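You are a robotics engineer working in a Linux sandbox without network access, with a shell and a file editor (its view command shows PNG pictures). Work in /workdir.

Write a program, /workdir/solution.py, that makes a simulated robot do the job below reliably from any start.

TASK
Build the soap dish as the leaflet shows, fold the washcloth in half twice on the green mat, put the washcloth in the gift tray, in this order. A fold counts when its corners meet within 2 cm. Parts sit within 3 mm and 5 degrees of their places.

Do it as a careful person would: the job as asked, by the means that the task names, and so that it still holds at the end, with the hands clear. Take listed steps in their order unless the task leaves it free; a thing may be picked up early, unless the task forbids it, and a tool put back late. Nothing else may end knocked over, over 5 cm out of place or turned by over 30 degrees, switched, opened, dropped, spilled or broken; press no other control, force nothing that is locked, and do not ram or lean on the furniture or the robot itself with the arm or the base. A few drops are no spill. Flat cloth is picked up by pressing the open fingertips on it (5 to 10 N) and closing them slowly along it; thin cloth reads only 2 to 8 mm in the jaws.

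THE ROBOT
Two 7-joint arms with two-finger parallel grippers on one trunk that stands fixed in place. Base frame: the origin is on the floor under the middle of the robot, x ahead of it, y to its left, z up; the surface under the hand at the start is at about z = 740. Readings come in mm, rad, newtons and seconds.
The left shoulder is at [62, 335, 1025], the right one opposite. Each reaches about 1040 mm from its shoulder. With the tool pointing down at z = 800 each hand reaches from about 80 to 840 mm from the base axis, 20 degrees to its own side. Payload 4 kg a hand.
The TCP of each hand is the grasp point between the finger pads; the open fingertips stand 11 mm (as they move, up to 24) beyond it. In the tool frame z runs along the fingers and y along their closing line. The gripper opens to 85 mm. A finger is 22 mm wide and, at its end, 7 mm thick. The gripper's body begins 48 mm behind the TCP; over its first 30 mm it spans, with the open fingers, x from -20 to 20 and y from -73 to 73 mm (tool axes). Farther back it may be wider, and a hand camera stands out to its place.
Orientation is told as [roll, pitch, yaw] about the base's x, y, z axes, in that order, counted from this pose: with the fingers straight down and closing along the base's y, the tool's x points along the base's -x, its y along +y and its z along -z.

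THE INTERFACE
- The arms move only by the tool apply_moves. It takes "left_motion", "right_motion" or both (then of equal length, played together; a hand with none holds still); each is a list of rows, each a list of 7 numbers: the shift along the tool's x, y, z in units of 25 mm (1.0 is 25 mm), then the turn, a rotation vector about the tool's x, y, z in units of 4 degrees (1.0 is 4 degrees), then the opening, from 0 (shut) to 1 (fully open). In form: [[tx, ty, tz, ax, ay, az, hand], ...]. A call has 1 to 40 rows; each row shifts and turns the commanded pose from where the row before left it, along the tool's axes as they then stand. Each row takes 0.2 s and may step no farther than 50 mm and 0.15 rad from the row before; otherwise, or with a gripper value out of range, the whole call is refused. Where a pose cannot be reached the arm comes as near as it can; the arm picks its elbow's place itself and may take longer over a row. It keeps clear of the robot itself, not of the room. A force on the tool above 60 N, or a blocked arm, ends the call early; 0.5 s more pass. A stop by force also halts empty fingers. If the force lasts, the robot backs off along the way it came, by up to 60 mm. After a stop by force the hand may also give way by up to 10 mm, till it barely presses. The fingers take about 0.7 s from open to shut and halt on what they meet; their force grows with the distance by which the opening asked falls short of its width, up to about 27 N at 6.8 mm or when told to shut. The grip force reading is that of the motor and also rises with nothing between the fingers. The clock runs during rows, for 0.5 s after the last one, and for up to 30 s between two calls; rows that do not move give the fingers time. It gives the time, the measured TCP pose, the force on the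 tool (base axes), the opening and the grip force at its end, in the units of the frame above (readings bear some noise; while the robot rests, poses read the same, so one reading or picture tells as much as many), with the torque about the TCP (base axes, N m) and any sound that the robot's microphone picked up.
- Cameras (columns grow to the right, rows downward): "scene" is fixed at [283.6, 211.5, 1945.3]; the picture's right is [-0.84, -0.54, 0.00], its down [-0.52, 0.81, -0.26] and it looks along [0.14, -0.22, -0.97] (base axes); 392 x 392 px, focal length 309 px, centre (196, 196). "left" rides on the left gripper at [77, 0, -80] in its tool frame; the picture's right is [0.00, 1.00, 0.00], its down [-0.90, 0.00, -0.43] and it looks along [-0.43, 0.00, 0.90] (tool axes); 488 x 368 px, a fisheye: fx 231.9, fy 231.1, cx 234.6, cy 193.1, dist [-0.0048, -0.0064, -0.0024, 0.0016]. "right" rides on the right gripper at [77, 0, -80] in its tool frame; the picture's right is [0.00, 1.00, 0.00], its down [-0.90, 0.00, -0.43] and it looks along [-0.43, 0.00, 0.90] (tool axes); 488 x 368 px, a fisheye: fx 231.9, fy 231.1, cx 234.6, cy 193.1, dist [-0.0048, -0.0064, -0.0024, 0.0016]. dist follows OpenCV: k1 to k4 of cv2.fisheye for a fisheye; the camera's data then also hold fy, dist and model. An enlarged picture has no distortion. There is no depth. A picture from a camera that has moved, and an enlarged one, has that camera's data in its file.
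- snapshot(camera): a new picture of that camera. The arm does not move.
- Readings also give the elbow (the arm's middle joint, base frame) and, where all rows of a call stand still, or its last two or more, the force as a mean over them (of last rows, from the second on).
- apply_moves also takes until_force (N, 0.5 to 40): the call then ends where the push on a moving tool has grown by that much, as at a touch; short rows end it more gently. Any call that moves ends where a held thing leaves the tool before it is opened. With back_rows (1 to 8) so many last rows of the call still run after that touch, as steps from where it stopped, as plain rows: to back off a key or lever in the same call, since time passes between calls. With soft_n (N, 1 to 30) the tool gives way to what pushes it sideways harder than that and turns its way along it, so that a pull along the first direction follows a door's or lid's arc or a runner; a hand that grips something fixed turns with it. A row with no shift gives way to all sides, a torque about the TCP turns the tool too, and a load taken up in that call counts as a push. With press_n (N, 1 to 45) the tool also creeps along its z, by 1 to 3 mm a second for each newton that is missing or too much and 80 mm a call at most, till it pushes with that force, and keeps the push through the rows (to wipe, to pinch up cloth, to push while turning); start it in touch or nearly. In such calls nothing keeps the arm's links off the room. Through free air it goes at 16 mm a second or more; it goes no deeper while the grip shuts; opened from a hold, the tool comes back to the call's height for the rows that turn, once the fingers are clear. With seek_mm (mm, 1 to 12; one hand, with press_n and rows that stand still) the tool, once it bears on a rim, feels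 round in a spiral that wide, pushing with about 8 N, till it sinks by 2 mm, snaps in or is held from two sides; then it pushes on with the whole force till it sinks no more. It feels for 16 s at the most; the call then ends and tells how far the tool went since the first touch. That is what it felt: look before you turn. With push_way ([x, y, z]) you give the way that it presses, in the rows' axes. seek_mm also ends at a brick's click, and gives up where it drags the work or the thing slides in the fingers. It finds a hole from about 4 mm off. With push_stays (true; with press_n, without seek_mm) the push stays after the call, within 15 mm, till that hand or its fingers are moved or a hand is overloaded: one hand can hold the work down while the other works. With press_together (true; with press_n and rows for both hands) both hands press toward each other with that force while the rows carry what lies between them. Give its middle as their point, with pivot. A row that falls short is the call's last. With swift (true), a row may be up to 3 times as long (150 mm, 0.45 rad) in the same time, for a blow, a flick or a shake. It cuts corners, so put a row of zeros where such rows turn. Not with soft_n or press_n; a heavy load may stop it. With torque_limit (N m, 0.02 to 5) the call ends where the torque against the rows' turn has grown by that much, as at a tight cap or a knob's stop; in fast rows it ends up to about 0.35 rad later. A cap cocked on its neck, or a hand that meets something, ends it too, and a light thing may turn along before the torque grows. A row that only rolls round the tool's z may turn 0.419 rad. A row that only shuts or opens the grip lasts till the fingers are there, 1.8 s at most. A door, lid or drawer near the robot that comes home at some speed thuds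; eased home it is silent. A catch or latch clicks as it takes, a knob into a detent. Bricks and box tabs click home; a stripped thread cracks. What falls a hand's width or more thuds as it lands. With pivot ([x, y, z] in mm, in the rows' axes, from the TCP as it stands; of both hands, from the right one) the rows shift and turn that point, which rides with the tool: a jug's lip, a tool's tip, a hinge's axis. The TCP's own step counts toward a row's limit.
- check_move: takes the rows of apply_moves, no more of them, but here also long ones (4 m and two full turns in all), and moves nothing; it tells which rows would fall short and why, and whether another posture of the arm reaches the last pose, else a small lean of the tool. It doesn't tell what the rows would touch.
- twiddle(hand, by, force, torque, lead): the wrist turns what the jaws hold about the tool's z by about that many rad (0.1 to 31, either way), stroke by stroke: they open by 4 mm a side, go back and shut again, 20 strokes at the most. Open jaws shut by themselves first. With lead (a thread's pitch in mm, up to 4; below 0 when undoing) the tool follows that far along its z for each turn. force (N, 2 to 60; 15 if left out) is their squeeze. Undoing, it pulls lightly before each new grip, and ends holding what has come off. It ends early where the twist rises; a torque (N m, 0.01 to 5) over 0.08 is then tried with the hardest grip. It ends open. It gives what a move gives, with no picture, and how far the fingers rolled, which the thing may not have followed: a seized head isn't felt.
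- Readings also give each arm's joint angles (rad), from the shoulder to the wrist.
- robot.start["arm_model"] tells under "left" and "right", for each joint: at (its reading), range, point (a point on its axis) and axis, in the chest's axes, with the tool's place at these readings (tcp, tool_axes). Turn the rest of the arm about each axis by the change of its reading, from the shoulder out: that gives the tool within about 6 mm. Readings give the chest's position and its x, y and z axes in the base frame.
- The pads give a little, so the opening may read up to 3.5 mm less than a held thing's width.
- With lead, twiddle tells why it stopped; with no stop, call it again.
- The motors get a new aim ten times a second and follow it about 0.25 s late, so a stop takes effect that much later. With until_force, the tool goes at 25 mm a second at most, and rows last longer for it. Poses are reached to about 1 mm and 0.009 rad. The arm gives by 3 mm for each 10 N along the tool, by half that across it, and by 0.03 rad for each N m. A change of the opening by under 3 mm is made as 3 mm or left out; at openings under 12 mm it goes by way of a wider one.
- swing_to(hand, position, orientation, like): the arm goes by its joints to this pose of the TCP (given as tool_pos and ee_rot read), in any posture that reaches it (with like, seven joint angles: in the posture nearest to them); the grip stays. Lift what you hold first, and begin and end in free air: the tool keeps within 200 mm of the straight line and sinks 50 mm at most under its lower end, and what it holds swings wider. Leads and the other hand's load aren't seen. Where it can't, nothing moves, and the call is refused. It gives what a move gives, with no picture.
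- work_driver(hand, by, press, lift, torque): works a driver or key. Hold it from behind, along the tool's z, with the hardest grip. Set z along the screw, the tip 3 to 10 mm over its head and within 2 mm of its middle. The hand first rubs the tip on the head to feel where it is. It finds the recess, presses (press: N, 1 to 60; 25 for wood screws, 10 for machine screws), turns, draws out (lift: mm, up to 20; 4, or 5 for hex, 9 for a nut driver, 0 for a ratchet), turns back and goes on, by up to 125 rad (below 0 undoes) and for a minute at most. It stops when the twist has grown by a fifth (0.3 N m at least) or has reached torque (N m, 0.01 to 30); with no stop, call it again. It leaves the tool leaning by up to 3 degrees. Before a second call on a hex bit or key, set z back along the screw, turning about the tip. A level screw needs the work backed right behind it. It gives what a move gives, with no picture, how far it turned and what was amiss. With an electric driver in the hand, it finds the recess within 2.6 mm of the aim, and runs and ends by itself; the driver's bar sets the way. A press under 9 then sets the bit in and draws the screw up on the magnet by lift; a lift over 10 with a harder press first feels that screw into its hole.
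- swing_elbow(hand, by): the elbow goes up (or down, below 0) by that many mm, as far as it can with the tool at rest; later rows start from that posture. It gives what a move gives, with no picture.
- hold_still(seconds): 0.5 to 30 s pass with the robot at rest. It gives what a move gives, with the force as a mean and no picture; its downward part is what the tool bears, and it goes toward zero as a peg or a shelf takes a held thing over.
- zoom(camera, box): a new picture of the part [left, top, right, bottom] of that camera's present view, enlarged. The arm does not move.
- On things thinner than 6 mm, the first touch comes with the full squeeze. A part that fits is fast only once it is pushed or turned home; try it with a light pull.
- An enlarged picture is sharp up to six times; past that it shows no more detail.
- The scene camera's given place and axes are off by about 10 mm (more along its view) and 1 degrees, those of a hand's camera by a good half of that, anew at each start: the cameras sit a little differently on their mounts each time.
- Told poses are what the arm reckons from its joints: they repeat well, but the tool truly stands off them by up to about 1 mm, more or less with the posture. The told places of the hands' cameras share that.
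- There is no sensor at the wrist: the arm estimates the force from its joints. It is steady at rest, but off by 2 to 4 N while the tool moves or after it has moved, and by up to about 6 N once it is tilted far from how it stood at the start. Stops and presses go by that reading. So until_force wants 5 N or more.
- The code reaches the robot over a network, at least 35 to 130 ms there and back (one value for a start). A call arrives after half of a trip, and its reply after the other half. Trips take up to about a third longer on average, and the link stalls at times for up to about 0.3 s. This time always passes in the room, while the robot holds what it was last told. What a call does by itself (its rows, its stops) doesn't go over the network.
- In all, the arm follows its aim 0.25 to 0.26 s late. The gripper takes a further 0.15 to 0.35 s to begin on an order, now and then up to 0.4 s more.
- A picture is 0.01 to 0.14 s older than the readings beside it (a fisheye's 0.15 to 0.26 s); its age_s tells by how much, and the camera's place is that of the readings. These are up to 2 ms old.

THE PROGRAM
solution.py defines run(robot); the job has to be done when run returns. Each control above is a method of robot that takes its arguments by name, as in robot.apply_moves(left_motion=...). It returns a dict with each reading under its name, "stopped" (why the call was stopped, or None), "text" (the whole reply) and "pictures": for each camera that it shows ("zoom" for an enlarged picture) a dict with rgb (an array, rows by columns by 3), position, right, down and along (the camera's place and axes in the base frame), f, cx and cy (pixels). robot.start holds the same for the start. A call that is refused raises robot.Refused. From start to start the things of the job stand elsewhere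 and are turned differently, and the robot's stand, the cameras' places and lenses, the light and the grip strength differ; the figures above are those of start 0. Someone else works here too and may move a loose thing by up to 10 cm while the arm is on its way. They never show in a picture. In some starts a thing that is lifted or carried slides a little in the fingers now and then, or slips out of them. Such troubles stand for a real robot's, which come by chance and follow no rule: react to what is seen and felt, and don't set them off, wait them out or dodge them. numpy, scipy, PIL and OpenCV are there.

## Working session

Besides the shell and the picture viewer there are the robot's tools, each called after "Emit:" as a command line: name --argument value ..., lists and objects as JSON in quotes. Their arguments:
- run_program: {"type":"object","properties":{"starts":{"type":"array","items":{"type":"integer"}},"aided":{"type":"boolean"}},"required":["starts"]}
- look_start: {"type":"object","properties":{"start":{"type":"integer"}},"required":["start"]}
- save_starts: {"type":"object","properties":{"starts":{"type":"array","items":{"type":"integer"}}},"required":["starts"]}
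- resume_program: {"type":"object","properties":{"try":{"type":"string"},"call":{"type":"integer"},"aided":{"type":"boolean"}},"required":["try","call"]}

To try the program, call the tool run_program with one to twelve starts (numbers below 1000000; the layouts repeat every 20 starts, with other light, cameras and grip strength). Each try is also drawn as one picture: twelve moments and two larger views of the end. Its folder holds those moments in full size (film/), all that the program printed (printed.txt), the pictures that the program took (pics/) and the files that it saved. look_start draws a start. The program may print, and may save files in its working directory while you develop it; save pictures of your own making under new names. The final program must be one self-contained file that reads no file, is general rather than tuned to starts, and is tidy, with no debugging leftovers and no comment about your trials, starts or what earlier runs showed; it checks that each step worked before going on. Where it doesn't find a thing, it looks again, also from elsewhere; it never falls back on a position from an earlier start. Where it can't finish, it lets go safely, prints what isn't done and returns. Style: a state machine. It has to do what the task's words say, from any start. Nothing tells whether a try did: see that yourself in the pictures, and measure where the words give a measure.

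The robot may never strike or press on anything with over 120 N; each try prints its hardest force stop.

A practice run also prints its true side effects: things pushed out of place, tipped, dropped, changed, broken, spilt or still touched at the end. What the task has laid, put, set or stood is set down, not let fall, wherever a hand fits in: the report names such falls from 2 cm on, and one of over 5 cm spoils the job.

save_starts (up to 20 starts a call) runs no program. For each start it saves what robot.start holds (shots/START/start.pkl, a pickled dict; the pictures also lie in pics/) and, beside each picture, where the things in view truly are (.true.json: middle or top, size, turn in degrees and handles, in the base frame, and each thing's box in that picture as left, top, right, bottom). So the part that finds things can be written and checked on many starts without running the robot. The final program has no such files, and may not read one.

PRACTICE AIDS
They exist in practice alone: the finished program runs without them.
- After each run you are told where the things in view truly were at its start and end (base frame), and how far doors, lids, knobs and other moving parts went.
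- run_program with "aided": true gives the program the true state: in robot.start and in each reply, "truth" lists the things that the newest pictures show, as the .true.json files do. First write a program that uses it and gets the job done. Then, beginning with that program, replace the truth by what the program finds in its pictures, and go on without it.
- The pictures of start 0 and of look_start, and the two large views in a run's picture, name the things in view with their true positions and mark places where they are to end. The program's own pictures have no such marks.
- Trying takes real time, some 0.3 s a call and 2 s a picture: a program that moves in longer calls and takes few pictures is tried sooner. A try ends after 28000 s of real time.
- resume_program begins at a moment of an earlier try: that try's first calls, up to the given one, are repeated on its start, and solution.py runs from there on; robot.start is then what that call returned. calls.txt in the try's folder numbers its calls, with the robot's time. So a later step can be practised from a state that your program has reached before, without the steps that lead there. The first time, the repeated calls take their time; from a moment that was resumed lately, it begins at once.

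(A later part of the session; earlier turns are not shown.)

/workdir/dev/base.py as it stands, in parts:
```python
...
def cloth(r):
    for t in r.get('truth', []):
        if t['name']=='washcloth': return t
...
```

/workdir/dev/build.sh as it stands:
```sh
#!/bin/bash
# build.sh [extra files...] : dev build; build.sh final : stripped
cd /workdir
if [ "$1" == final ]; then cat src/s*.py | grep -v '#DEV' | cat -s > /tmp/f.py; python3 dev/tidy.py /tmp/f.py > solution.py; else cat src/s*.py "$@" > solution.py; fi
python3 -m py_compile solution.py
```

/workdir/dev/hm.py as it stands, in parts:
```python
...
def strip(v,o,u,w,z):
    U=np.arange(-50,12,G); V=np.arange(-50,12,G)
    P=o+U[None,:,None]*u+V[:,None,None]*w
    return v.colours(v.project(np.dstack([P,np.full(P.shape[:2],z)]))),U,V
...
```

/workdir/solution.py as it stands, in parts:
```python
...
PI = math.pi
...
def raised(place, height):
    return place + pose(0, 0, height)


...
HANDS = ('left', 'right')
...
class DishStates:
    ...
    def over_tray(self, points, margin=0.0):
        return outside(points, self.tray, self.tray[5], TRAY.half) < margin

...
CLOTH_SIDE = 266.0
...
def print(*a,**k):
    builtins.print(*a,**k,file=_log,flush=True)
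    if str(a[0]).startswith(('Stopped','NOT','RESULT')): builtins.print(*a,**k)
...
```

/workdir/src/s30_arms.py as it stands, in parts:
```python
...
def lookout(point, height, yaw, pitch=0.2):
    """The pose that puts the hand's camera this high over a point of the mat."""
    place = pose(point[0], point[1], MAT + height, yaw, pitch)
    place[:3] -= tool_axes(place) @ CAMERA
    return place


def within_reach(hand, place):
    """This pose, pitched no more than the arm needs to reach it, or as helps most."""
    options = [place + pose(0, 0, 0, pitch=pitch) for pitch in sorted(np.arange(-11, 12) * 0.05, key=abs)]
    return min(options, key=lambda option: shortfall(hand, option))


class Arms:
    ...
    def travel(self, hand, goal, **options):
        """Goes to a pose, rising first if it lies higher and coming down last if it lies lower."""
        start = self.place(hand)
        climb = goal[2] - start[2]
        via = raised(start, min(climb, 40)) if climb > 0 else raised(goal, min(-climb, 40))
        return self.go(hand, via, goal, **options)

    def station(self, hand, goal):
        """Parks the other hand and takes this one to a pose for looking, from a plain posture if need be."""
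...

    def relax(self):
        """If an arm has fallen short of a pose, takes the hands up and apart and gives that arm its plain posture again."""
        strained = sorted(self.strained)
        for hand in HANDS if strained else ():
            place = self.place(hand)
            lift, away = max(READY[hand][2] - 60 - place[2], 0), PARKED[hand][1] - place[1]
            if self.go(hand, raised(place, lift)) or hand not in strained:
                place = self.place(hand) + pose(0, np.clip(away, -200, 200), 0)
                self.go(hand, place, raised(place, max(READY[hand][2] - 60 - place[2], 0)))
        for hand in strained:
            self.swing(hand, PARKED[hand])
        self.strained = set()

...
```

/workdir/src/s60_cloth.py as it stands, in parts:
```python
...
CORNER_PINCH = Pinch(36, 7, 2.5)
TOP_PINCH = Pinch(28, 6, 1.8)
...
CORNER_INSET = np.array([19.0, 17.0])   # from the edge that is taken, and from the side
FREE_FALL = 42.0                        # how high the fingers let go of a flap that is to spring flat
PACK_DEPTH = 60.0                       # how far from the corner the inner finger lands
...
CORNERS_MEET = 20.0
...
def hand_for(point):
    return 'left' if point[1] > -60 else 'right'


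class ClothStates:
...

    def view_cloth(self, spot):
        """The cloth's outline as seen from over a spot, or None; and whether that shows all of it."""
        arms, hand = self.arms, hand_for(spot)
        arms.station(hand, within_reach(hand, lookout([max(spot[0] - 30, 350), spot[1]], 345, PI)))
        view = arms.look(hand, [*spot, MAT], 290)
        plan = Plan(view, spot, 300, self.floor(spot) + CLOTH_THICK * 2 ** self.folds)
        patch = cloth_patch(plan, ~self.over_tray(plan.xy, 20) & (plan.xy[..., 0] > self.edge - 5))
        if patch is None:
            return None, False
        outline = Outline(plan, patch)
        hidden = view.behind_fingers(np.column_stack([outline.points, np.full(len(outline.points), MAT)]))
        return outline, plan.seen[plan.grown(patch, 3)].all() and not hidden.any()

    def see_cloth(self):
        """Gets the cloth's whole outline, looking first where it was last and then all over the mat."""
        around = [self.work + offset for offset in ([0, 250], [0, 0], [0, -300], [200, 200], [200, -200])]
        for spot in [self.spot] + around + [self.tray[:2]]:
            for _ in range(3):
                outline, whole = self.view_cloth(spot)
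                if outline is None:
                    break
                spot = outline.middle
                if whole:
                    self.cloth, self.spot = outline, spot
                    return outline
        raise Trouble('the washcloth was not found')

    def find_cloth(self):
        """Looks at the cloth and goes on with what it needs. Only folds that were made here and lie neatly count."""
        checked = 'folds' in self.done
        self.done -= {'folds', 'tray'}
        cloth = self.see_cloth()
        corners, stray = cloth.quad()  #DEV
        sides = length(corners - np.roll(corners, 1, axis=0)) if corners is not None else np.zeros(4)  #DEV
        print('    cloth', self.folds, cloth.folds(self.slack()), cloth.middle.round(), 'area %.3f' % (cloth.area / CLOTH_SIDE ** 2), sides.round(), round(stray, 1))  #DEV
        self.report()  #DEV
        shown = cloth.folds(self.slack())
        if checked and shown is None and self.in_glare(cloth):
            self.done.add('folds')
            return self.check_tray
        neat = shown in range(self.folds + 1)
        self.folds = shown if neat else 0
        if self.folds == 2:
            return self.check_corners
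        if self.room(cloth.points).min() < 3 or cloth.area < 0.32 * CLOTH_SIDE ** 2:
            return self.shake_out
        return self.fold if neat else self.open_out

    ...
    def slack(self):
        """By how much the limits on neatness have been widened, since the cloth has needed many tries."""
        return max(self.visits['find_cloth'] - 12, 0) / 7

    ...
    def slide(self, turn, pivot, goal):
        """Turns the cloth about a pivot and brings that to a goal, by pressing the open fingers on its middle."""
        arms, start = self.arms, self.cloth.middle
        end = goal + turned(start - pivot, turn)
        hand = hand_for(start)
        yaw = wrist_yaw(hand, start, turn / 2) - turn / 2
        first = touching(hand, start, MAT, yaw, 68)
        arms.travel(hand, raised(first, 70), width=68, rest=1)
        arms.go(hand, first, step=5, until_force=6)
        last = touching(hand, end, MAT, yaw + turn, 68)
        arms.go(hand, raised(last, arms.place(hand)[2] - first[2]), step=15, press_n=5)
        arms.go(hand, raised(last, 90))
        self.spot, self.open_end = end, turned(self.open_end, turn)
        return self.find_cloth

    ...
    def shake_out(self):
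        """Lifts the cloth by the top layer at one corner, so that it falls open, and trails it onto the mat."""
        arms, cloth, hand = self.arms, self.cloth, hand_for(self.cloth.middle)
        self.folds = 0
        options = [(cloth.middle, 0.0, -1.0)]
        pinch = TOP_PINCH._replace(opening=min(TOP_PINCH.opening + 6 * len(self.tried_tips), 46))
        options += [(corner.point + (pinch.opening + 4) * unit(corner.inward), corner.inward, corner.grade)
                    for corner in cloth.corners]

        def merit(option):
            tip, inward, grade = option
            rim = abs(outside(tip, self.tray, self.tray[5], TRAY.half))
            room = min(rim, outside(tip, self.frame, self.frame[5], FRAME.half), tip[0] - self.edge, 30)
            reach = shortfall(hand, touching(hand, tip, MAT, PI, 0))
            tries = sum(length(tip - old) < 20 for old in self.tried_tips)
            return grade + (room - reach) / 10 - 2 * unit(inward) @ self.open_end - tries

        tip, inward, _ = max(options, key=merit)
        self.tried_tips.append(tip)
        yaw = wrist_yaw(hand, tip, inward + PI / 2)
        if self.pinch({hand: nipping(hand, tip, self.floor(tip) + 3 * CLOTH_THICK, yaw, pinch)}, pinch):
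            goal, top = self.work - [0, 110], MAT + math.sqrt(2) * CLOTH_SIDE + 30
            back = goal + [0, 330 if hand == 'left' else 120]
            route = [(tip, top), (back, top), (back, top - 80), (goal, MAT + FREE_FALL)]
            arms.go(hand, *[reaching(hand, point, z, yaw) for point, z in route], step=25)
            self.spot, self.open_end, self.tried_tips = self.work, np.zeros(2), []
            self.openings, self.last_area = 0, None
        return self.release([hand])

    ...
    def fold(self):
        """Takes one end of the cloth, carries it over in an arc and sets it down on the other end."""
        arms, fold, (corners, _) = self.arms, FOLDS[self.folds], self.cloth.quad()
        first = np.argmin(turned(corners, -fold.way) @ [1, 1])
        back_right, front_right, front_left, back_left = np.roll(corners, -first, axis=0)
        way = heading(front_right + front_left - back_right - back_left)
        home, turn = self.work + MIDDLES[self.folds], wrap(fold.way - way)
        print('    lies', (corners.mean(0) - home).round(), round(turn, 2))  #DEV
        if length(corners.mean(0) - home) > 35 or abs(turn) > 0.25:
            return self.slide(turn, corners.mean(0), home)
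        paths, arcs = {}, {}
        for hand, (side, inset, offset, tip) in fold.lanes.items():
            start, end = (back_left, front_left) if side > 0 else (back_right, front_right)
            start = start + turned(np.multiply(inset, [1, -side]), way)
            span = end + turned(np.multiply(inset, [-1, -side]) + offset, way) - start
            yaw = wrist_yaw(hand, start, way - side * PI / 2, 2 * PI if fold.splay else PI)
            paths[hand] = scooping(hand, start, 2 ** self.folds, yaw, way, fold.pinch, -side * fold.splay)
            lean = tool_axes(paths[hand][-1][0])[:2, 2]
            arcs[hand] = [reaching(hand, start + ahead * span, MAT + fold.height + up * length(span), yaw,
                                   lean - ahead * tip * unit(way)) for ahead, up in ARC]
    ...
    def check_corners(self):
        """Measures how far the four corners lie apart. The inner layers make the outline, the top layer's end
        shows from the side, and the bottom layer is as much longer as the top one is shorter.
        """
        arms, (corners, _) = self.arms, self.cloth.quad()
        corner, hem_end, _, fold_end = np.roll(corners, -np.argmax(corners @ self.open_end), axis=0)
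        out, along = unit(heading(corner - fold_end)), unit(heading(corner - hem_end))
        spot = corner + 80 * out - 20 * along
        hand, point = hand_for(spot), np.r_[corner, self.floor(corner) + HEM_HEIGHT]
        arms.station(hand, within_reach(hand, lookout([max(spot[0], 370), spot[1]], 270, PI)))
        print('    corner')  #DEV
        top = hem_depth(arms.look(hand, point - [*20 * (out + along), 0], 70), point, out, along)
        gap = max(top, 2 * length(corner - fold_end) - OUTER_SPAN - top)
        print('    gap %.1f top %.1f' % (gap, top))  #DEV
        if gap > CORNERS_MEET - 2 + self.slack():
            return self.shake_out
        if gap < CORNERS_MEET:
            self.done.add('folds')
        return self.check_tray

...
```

```bash
cd /workdir; cat src/s27_shapes* src/s50_outline*
```

```text
# ---------------------------------------------------------------- rigid things

class Shape:
    """A rigid thing made of boxes (pairs of opposite corners), with tests for three kinds of colour:
    its own, that of its background, and that of things which may cover it.
    Its outline is trusted only above the height lowest.
    """

    def __init__(self, boxes, colour, backing, cover, spacing, lowest=-math.inf):
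        self.boxes = np.sort(np.array(boxes, float), axis=1)
        self.colour, self.backing, self.cover = colour, backing, cover
        self.half, self.top = self.boxes[:, 1, :2].max(0), self.boxes[:, 1, 2].max()
        points, ways = [], []
        for box, axis in itertools.product(self.boxes, range(3)):
            count = math.ceil((box[1, axis] - box[0, axis]) / spacing)
            steps = box[0, axis] + (np.arange(count) + 0.5) / count * (box[1, axis] - box[0, axis])
            for one, other in itertools.product(box[:, (axis + 1) % 3], box[:, (axis + 2) % 3]):
                edge = np.column_stack([steps, np.full(count, one), np.full(count, other)])
                points.append(np.roll(edge, axis, axis=1))
                ways.append(np.tile(np.eye(3)[axis], (count, 1)))
        points, ways = np.concatenate(points), np.concatenate(ways)
        keep = points[:, 2] > lowest
        self.points, self.ways = points[keep], ways[keep]

    def outline(self, view, place):
        """Points of the outline that the view shows, and the outward ways there, in the shape's axes."""
        eye = (view.eye - place[:3]) @ axes_of(place)
        outward = np.cross(self.ways, self.points - eye)
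        outward /= length(outward)[:, None] + 1e-9
        before, after = (rays_meet(self.boxes, eye, self.points + step * outward) for step in (-0.2, 0.2))
        outward *= np.where(before, 1, -1)[:, None]
        points, outward = self.points[before != after], outward[before != after]
        beyond = placed(points + 1.5 * outward, place)
        shown = (rays_meet(self.boxes, eye, points - 1.5 * outward) & ~rays_meet(self.boxes, eye, points + 1.5 * outward)
                 & ~view.behind_fingers(beyond) & view.shows(beyond))
        return points[shown], outward[shown]

    def stencils(self, yaw, grain):
        """Filters that average a plan over the shape's footprint, turned by yaw, and over a band around it."""
        count = math.ceil((length(self.boxes[..., :2]).max() + 14) / grain)
        local = turned(np.stack(np.mgrid[-count:count + 1, -count:count + 1], -1) * grain, -yaw)[..., None, :]
        gap = np.maximum(self.boxes[:, 0, :2] - local, local - self.boxes[:, 1, :2]).max(-1).min(-1)
        return [(part / part.sum()).astype(np.float32) for part in (gap <= 0, (gap > 5) & (gap < 11))]

    def candidates(self, view, centre, half, z):
        """Rough poses at the height z at which the view shows something like this shape, the likeliest first."""
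        grain = 2.0 if self.boxes.max() < 100 else 4.0
        plan = Plan(view, centre, half, z + self.top, grain)
        blank = np.isnan(plan.rgb[..., 0])
        masks = [np.where(blank, 0.6, test(plan.rgb) | self.cover(plan.rgb)).astype(np.float32)
                 for test in (self.colour, self.backing)]
        yaws = np.arange(36) * PI / 36
        scores = np.array([sum(cv2.filter2D(mask, -1, stencil, borderType=cv2.BORDER_CONSTANT)
                               for mask, stencil in zip(masks, self.stencils(yaw, grain))) - 1 for yaw in yaws])
        best, found = cv2.GaussianBlur(scores.max(0), (0, 0), 0.8), []
        while best.max() > 0.45 and len(found) < 16:
            cell = np.unravel_index(best.argmax(), best.shape)
            found.append(pose(*plan.xy[cell], z, yaws[scores[:, cell[0], cell[1]].argmax()]))
            local = abs(turned(plan.xy - plan.xy[cell], -found[-1][5]))
            best[(local < self.half + [15, 7]).all(-1)] = 0
        return found

    def edges(self, view, place, reach):
        """Pairs the outline with the edges of the shape's colour that lie within reach of it.

        Gives the points, their outward ways, the edges' pixels, the ways in the picture (a pixel's width
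        long, in mm), and which points have an edge. Points under a cover are left out.
        """
        points, outward = self.outline(view, place)
        if len(points) < 12:
            return None
        pixels = view.project(placed(points, place))
        ways = view.project(placed(points + outward, place)) - pixels
        scale = length(ways)[:, None] + 1e-9
        ways /= scale
        margin = 3
        half = int(np.clip(reach * np.median(scale), 2, 60)) + margin
        steps = np.arange(-half, half + 1)
        middle = steps[margin:-margin]
        strips = view.colours(pixels[:, None] + steps[None, :, None] * ways[:, None])
        blank = ndimage.maximum_filter1d(np.isnan(strips[..., 0]), 2 * margin + 1)[:, margin:-margin]
        strips = np.nan_to_num(strips)
        tint = np.stack(tints(strips), -1)
        score = length(tint[:, 4:] - tint[:, :-4])[:, 1:-1] * (1 - 0.5 * abs(middle) / half)
        score *= self.colour(strips)[:, :-2 * margin] & self.backing(strips)[:, 2 * margin:] & ~blank
        best, found = score.argmax(1), score.max(1) > 0.08
        hues = strips[np.arange(len(points))[:, None], best[:, None] + np.arange(2 * margin + 1)]
        hues -= hues.mean(-1, keepdims=True)
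        contrast = hues[:, :1] - hues[:, -1:]
        share = ((hues - hues[:, -1:]) * contrast).sum(-1) / ((contrast ** 2).sum(-1) + 1e-9)
        offset = middle[best] - margin - 0.5 + np.clip(share, 0, 1).sum(1)
        bare = found | ~(self.cover(strips[:, half]) | blank[:, half - margin])
        return [part[bare] for part in (points, outward, pixels + offset[:, None] * ways, ways / scale, found)]

    def fit(self, view, guess, slack, reach, partly=False):
        """Moves a pose till the outline lies on the picture's edges; slack tells how far each part may be off.

        Gives the pose and a grade from 0 to 1: the share of the outline that matches, as a mean over its
        four sides or, if the shape is only partly in sight, over all that shows.
        """
        def misses(change):
            return ((view.project(placed(points, guess + change * slack)) - edges) * ways).sum(1)

        change = np.zeros(6)
        for span in (reach, reach, reach / 2, 2.0, 1.2):
            pairs = self.edges(view, guess + change * slack, span)
            if pairs is None or pairs[-1].sum() < 12:
                return guess, 0.0
            points, outward, edges, ways, found = pairs
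            tolerance = max(span / 2, 1.8 * np.median(length(ways)))
            for _ in range(5):
                miss = misses(change)
                slopes = np.column_stack([(misses(change + 1e-3 * step) - miss) / 1e-3 for step in np.eye(6)])
                weighted = slopes.T * found / (1 + (2 * miss / tolerance) ** 2)
                change -= np.linalg.solve(weighted @ slopes + np.eye(6), weighted @ miss + change)
        matched = found & (abs(misses(change)) < tolerance + 0.1)
        sides = np.round(np.arctan2(outward[:, 1], outward[:, 0]) / (PI / 2)) % 4
        shares = [matched[sides == side].mean() if (sides == side).sum() >= 5 else 0.0 for side in range(4)]
        return guess + change * slack, matched.mean() if partly else np.mean(shares)

    def find(self, view, yaw):
        """All poses at which the view shows this shape standing on the mat, turned end for end to lie near a yaw."""
        fits = [self.fit(view, guess, LYING, 8.0) for guess in self.candidates(view, view.eye, 330, MAT)]
        return [np.r_[place[:5], yaw + wrap(place[5] - yaw, PI)] for place, grade in fits if grade > GOOD_GRADE]


def block(size, colour, spacing, lowest=-math.inf):
    half = np.array(size) / 2
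    return Shape([[-half, half]], colour, lambda rgb: ~colour(rgb), is_nothing, spacing, lowest)


def frame_boxes():
    boxes = []
    for side in (-1, 1):
        boxes.append([[-81, side * 34.3, 0], [81, side * 39, 17]])
        boxes.append([[-81, side * 22.2, 0], [81, side * 34.3, POCKET_FLOOR]])
        boxes.append([[side * 69, -22.2, 0], [side * 79, 22.2, 8.8]])
        for start, end in zip([-81] + [u + 6.8 for u in POCKETS], [u - 6.8 for u in POCKETS] + [81]):
            boxes.append([[start, side * 22.2, POCKET_FLOOR], [end, side * 34.3, 17]])
    return boxes


POCKETS = (-65, -39, -13, 13, 39, 65)
POCKET_FLOOR = 10.0
TRAY_FLOOR = 745.0
FRAME = Shape(frame_boxes(), is_brown, is_green, is_part, 2.0, lowest=9.5)
TRAY = Shape([[[-134, -109, 0], [134, 109, 24]]], is_white, is_green, is_goods, 5.0, lowest=5)
TRAY_HOLLOW = Shape([[[-129, -104, 0], [129, 104, 24]]], is_white, is_white, is_goods, 5.0, lowest=5)
SLAT = block((66.6, 11.8, 18), is_tan, 1.0)
SEATED_SLAT = block((66.6, 11.8, 18), is_pale, 1.0, lowest=0)
TOPPLED_SLAT = block((66.6, 17.8, 12), is_tan, 1.0)
SOAP = block((77.4, 51.4, 25), is_violet, 1.5)

GOOD_GRADE = 0.6
LYING = pose(20, 20, 0.2, 0.3)              # slack of a thing that lies flat at a known height
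KNOWN = pose(0.3, 0.3, 0.2, 0.004)           # ... that has just been measured
LOOSE = pose(20, 20, 4, 0.3, 0.1)           # ... that may lie on something
GRIPPED = pose(10, 10, 0.1, 0.01, 0.005)    # ... that sits in the fingers as it was taken
SLIPPED = pose(10, 10, 4, 0.01, 0.2)        # ... that has moved in them


Part = namedtuple('Part', 'shape place')


def best_fit(view, shapes, guess):
    """The part, of any of these shapes, that best matches a view near a guessed pose, and its grade."""
    fits = [(shape, *shape.fit(view, guess, LOOSE, 8.0)) for shape in shapes]
    return max(((Part(shape, place), grade * (place[2] - shape.top > MAT - 9)) for shape, place, grade in fits),
               key=lambda fit: fit[1])


def seat(frame, pocket):
    """The pose of a slat in this pocket of the frame."""
    return pose(*placed(np.array([pocket, 0, POCKET_FLOOR + SLAT.top]), frame), frame[5] + PI / 2)


def flanks(view, slat):
    """The colours from 4 mm within to 4 mm beyond each long side of a slat at this pose, near its middle."""
    points, outward = SLAT.outline(view, slat)
    steps = np.linspace(-4, 4, 33)[:, None]
    sides = [(abs(points[:, 0]) < 14) & (side * outward[:, 1] > 0.5) for side in (-1, 1)]
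    return [np.median(view.colours(view.project(placed(points[side, None] + steps * outward[side, None], slat))), axis=0)
            for side in sides if side.any()]


def overhang(flank):
    """How far the wood stands out over the mat beyond where it should end."""
    redness = flank[:, 0] - math.exp(MAT_TINT[0] + 0.03) * flank[:, 1]
    return 8 * (redness > max(0.5 * redness[4:8].mean(), 5)).mean() - 4


def soap_seat(frame):
    return raised(frame, POCKET_FLOOR + 2 * SLAT.top + SOAP.top)


# ---------------------------------------------------------------- the cloth in pictures

CLOTH_SIDE = 266.0
CLOTH_THICK = 4.5
PACE = 2.0                      # between the points of an outline

# The least and the greatest lengths of the sides, shortest first, of a cloth that lies neatly with no, one or two folds.
NEAT_SIDES = [([260] * 4, [285] * 4),
              ([124, 124, 263, 268], [139, 139, 277, 282]),
              ([125] * 4, [139, 139, 139, 149])]
OUTER_SPAN = 254.5              # what the top and the bottom layer of the second fold measure together
HEM_HEIGHT = 28.0               # of the top layer's end, which stands up a little

# A corner's index counts along the outline, inward is the heading of its bisector, and its grade
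# tells from 0 to 1 how much it is like one of the cloth's own corners.
Corner = namedtuple('Corner', 'index point inward grade')


def cloth_patch(plan, bare):
    """The patch of cloth in a plan, or None. Glare counts as cloth only where bare says that nothing white lies."""
    pink = is_pink(plan.rgb)
    patches = plan.patches(plan.grown(plan.grown(pink | is_glaring(plan.rgb) & bare, -2), 2))[:5]
    patch = max(patches, key=lambda patch: (patch & pink).sum(), default=None)
    if patch is None or patch.sum() * plan.grain ** 2 < 2500 or (patch & pink).sum() * plan.grain ** 2 < 500:
        return None
    return ndimage.binary_fill_holes(plan.grown(plan.grown(patch, 2), -2))


def hem_depth(view, corner, out, along):
    """How far within a corner the top layer ends: just short of the innermost dark gap along the cloth's side."""
    depths, runs, slants = np.arange(-4, 48, 0.25), np.arange(-10, 11), np.linspace(-0.4, 0.4, 17)
    rises = []
    for slant in slants:
        points = corner[:2] - (depths + slant * runs[:, None])[..., None] * out + (runs[:, None, None] - 19) * along
        colours = view.colours(view.project(np.dstack([points, np.full(points.shape[:2], corner[2])])))
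        rises.append(ndimage.gaussian_filter1d(np.log(colours[..., 1] + 5).mean(0), 2, order=1))
    best = np.max(rises, axis=0)
    lines = np.flatnonzero((best == ndimage.maximum_filter1d(best, 9)) & (best > max(0.55 * best[depths > 4].max(), 0.015)))
    if not len(lines):
        return math.inf
    return depths[lines[-1]] + 14 * slants[np.argmax(rises, axis=0)[lines[-1]]] + CLOTH_THICK / 2


class Outline:
    """The rim of the cloth as a plan shows it, running anticlockwise."""

    def __init__(self, plan, patch):
        self.plan, self.patch = plan, patch
        self.middle, self.area = plan.xy[patch].mean(0), patch.sum() * plan.grain ** 2
        cells = max(cv2.findContours(patch.astype(np.uint8), cv2.RETR_EXTERNAL, cv2.CHAIN_APPROX_NONE)[0], key=len)
        rim = ndimage.gaussian_filter1d(plan.xy[cells[:, 0, 1], cells[:, 0, 0]], 1.5, axis=0, mode='wrap')
        rim = rim if cv2.contourArea(rim.astype(np.float32), oriented=True) > 0 else rim[::-1]
        run = np.r_[0, np.cumsum(length(np.diff(rim, axis=0)))]
        self.points = np.column_stack([np.interp(np.arange(0, run[-1], PACE), run, part) for part in rim.T])
        self.corners = self.find_corners()

    def chords(self, span):
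        """From each point, the ways to the points that lie this far ahead and behind along the rim."""
        return [np.roll(self.points, side * round(span / PACE), axis=0) - self.points for side in (-1, 1)]

    def angles(self, span):
        """The inner angle at each point, measured over this span."""
        ahead, behind = (np.arctan2(chord[:, 1], chord[:, 0]) for chord in self.chords(span))
        return (behind - ahead) % (2 * PI)

    def find_corners(self):
        wide, close = self.angles(30), self.angles(8)
        both, ahead = wide + close, self.chords(30)[0]
        tips = np.flatnonzero((both == ndimage.minimum_filter1d(both, 21, mode='wrap')) & (wide < 2.3))
        grades = np.clip((2.5 - close) / 0.6, 0, 1) * np.clip(1.4 - abs(wide - PI / 2) / 0.5, 0.2, 1)
        return [Corner(tip, self.points[tip], heading(ahead[tip]) + wide[tip] / 2, grades[tip]) for tip in tips]

    def between(self, first, second):
        """The rim from one corner on to another."""
        count = (second.index - first.index) % len(self.points)
        return np.roll(self.points, -first.index, axis=0)[:count + 1]

    def edge_grade(self, first, second):
        """How much two corners are like the ends of one of the cloth's own edges: by the rim from one on to the other,
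        and by how they face each other.
        """
        run, chord = len(self.between(first, second)) * PACE, second.point - first.point
        rim = np.clip([1.5 - abs(run - CLOTH_SIDE) / 40, (length(chord) / run - 0.5) / 0.45], 0, 1).prod()
        skew = abs(wrap(np.array([first.inward - PI / 4, second.inward - 0.75 * PI]) - heading(chord))).max()
        facing = np.clip([1.5 - abs(length(chord) + 4 - CLOTH_SIDE) / 20, 1.5 - skew / 0.2], 0, 1).prod()
        return (0.4 * rim + 0.6 * facing) * math.sqrt(first.grade * second.grade)

    def edges(self):
        """All pairs of corners with their grades as the ends of an edge."""
        return [(self.edge_grade(*pair), *pair) for pair in itertools.permutations(self.corners, 2)]

    def quad(self):
        """The corners, anticlockwise, of four straight lines fitted to the rim; and how far the rim strays from them."""
        middle, yaw, long, wide = tight_box(self.points)
        local, lines, stray = turned(self.points - middle, -yaw), [], 0.0
        sides = np.argmax(np.column_stack([local, -local]) - np.array([long, wide, long, wide]) / 2, axis=1)
        for side in range(4):
            out, along = turned(local[sides == side], -side * PI / 2).T
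            if len(out) < 10:
                return None, math.inf
            slope, offset = np.polyfit(along, out, 1)
            stray = max(stray, abs(out - offset - slope * along).max())
            lines.append([*turned([1, -slope], side * PI / 2), offset])
        pairs = np.stack([lines, np.roll(lines, -1, axis=0)], 1)
        return middle + turned(np.linalg.solve(pairs[..., :2], pairs[..., 2:])[..., 0], yaw), stray

    def folds(self, slack):
        """How many folds the cloth has, if it lies neatly but for some slack; else None."""
        corners, stray = self.quad()
        if stray < 9.5 + slack:
            sides = np.sort(length(corners - np.roll(corners, 1, axis=0)))
            for folds, (least, most) in enumerate(NEAT_SIDES):
                if (sides + slack > least).all() and (sides - slack < most).all():
                    return folds
        return None

    def agrees(self, view, centre):
        """Whether a later view shows the rim near a centre where it was."""
        near = length(self.points - centre[:2]) < 90
        inward = turned(np.subtract(*self.chords(8))[near], PI / 2)
        inward *= 11 / length(inward)[:, None]
        probes = np.stack([self.points[near] + inward, self.points[near] - inward])
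        probes = np.dstack([probes, np.full(probes.shape[:2], MAT + 8)])
        shown = (view.shows(probes) & ~view.behind_fingers(probes.reshape(-1, 3)).reshape(2, -1)).all(0)
        colours = view.colours(view.project(probes))
        inside, beyond = (is_pink(colours) | is_glaring(colours))[0, shown], is_pink(colours)[1, shown]
        print('    agrees', shown.sum(), (inside & ~beyond).mean().round(2))  #DEV
        return shown.sum() > 5 and (inside & ~beyond).mean() > 0.6
```

```bash
cd /workdir; cp -r src src_bak_2225; python3 - <<'EOF'
import re
def sub(path, old, new):
    s = open(path).read()
    assert s.count(old) == 1, (path, old, s.count(old))
    open(path, 'w').write(s.replace(old, new))

c = 'src/s60_cloth.py'
sub(c, '''    def view_cloth(self, spot):
        """The cloth's outline as seen from over a spot, or None; and whether that shows all of it."""
        arms, hand = self.arms, hand_for(spot)
        arms.station(hand, within_reach(hand, lookout([max(spot[0] - 30, 350), spot[1]], 345, PI)))
''', '''    def view_cloth(self, spot, height):
        """The cloth's outline as seen from this high over a spot, or None; and whether that shows all of it."""
        arms, hand = self.arms, hand_for(spot)
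        arms.station(hand, within_reach(hand, lookout([max(spot[0] - 30, 350), spot[1]], height, PI)))
''')
sub(c, '''        """Gets the cloth's whole outline, looking first where it was last and then all over the mat."""
        around = [self.work + offset for offset in ([0, 250], [0, 0], [0, -300], [200, 200], [200, -200])]
        for spot in [self.spot] + around + [self.tray[:2]]:
            for _ in range(3):
                outline, whole = self.view_cloth(spot)
''', '''        """Gets the cloth's whole outline, looking first where it was last and then all over the mat.
        In the white tray it may show only from close by.
        """
        around = [self.work + offset for offset in ([0, 250], [0, 0], [0, -300], [200, 200], [200, -200])]
        looks = [(spot, 345) for spot in [self.spot] + around + [self.tray[:2]]]
        looks.insert(1 if self.over_tray(self.spot) else len(looks), (self.tray[:2], 210))
        for spot, height in looks:
            for _ in range(3):
                outline, whole = self.view_cloth(spot, height)
''')
sub(c, '''        pinch = TOP_PINCH._replace(opening=min(TOP_PINCH.opening + 6 * len(self.tried_tips), 46))
''', '''        pinch = TOP_PINCH
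        if self.tried_tips or cloth.area > STACKED:
            pinch = pinch._replace(opening=min(CORNER_PINCH.opening + 4 * len(self.tried_tips), 46))
''')
sub(c, "cloth.area < 0.32 * CLOTH_SIDE ** 2:", "cloth.area < STACKED:")
sub(c, '''FREE_FALL = 42.0 ''', '''STACKED = 0.32 * CLOTH_SIDE ** 2        # a cloth that covers less lies in too many layers to be taken by an edge
FREE_FALL = 42.0 ''')
sub(c, "if gap > CORNERS_MEET - 2 + self.slack():", "if gap > CORNERS_MEET - 1 + self.slack():")
sub(c, '''        paths, arcs = {}, {}
        for hand, (side, inset, offset, tip) in fold.lanes.items():''', '''        if self.folds == 0 and self.visits['fold'] > 2:
            arms.relax(HANDS)
        paths, arcs = {}, {}
        for hand, (side, inset, offset, tip) in fold.lanes.items():''')
sub(c, '''        arms.travel(hand, raised(first, 70), width=68, rest=1)
''', '''        if arms.travel(hand, raised(first, 70), width=68, rest=1):
            return self.find_cloth
''')
a = 'src/s30_arms.py'
sub(a, '''    def relax(self):
        """If an arm has fallen short of a pose, takes the hands up and apart and gives that arm its plain posture again."""
        strained = sorted(self.strained)
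''', '''    def relax(self, hands=()):
        """Gives these arms, and any that has fallen short of a pose, their plain posture again.
        Before that it takes both hands up and apart.
        """
        strained = sorted(self.strained.union(hands))
''')
EOF
cat > dev/tidy.py <<'EOF'
"""Normalises blank lines and reports long lines and unused names."""
import ast, re, sys
lines = open(sys.argv[1]).read().split('\n')
out = []
def top(l): return re.match(r'(def |class |# ------)', l)
prev_block = False
i = 0
body = [l.rstrip() for l in lines]
res = []
for l in body:
    if l == '':
        if res and res[-1] != '': res.append('')
        continue
    if l and not l[0].isspace() and res:
        last = next(x for x in reversed(res) if x != '')
        had_blank = res[-1] == ''
        if last.startswith('# ------'):
            while res[-1] == '': res.pop()
            res.append('')
        elif top(l) or (last[0].isspace() and had_blank and in_def):
            while res[-1] == '': res.pop()
            res += ['', '']
    if l and not l[0].isspace():
        in_def = bool(re.match(r'(def |class )', l))
    res.append(l)
while res[-1] == '': res.pop()
text = '\n'.join(res) + '\n'
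sys.stdout.write(text)
tree = ast.parse(text)
err = sys.stderr
for n, l in enumerate(res, 1):
    if len(l) > 120: print('LONG', n, len(l), l.strip()[:60], file=err)
loads = {n.id for n in ast.walk(tree) if isinstance(n, ast.Name) and isinstance(n.ctx, ast.Load)}
attrs = {n.attr for n in ast.walk(tree) if isinstance(n, ast.Attribute) and isinstance(n.ctx, ast.Load)}
for n in ast.walk(tree):
    if isinstance(n, (ast.FunctionDef, ast.ClassDef)) and n.name not in loads | attrs and not n.name.startswith('__'):
        print('UNUSED def', n.name, file=err)
    if isinstance(n, ast.Attribute) and isinstance(n.ctx, ast.Store) and n.attr not in attrs:
        print('UNUSED attr', n.attr, file=err)
    if isinstance(n, ast.FunctionDef):
        l = {m.id for m in ast.walk(n) if isinstance(m, ast.Name) and isinstance(m.ctx, ast.Load)}
        for m in ast.walk(n):
            if isinstance(m, ast.Name) and isinstance(m.ctx, ast.Store) and m.id not in l and m.id != '_':
                print('UNUSED local', n.name, m.id, file=err)
            if isinstance(m, ast.arg) and m.arg not in l and m.arg != 'self':
                print('UNUSED arg', n.name, m.arg, file=err)
for n in tree.body:
    if isinstance(n, ast.Assign):
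        for m in ast.walk(n):
            if isinstance(m, ast.Name) and isinstance(m.ctx, ast.Store) and m.id not in loads: print('UNUSED global', m.id, file=err)
    if isinstance(n, (ast.Import, ast.ImportFrom)):
        for a in n.names:
            if (a.asname or a.name) not in loads: print('UNUSED import', a.name, file=err)
import builtins
stores = {n.id for n in ast.walk(tree) if isinstance(n, ast.Name) and isinstance(n.ctx, ast.Store)} | {n.arg for n in ast.walk(tree) if isinstance(n, ast.arg)} | {n.name for n in ast.walk(tree) if isinstance(n, (ast.FunctionDef, ast.ClassDef, ast.ExceptHandler))} | {(a.asname or a.name) for n in ast.walk(tree) if isinstance(n, (ast.Import, ast.ImportFrom)) for a in n.names}
for name in loads - stores - set(dir(builtins)): print('UNDEFINED', name, file=err)
own = {n.name for n in ast.walk(tree) if isinstance(n, ast.FunctionDef)} | {n.attr for n in ast.walk(tree) if isinstance(n, ast.Attribute) and isinstance(n.ctx, ast.Store)}
for n in ast.walk(tree):
    if isinstance(n, ast.Attribute) and isinstance(n.value, ast.Name) and n.value.id in ('self', 'arms') and n.attr not in own: print('UNDEFINED attr', n.attr, n.lineno, file=err)
EOF
bash dev/build.sh final; wc solution.py; grep -n "print(" solution.py
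```

```text
 1674 10843 86997 solution.py
1666:            print('Stopped:', trouble)
1674:        print('Done:' if step in job.done else 'NOT done:', words)LONG 350 121 shown = (rays_meet(self.boxes, eye, points - 1.5 * outward) 
LONG 497 121 return [np.median(view.colours(view.project(placed(points[si
LONG 586 124 self.strained |= {hand for hand, miss in misses.items() if l
LONG 680 122 ASKEW_GRIPS = [Grip(0, 14, 30, 7), Grip(PI / 2, 67, 85, 7), 
LONG 1001 123 view = arms.look('right', (2 * goal + self.frame) / 3, 95).w
LONG 1058 121 # The least and the greatest lengths of the sides, shortest 
LONG 1089 124 lines = np.flatnonzero((best == ndimage.maximum_filter1d(bes
LONG 1144 121 """The corners, anticlockwise, of four straight lines fitted
LONG 1199 121 # finger at an inset (from the end, from the side), and sets
LONG 1221 128 return min(options, key=lambda place: shortfall(hand, place)
LONG 1237 123 """The pose that keeps the fingertips at their depth when th
LONG 1339 123 """Whether the cloth lies in the white tray, where glare hid
LONG 1374 123 """Pinches up the cloth with each hand on its path, unless i
LONG 1380 121 if not all(self.cloth.agrees(arms.look(hand, raised(place, -
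LONG 1388 125 arms.play({hand: [(raised(place, above[hand]), width) for pl
LONG 1401 121 arms.play({hand: [(arms.place(hand) + share * shift, max(sha
LONG 1495 130 (back, hang + 25, 1), (back + ahead * 90, hang - 20, 1), (go
LONG 1559 124 """The right tool's pose with its tips this far ahead of the
LONG 1575 123 'right', pose(*self.tray[:2] + (lead + PACK_PINCH.leans[1] *
LONG 1581 127 lift = [start + pose(*-out * back * hang, up) for back, up i
LONG 1587 131 route = [(lead - hang, hang + 80), (lead - hang + 5, hang + 
UNUSED local open_out grade
UNUSED attr plan
UNUSED attr patch
```

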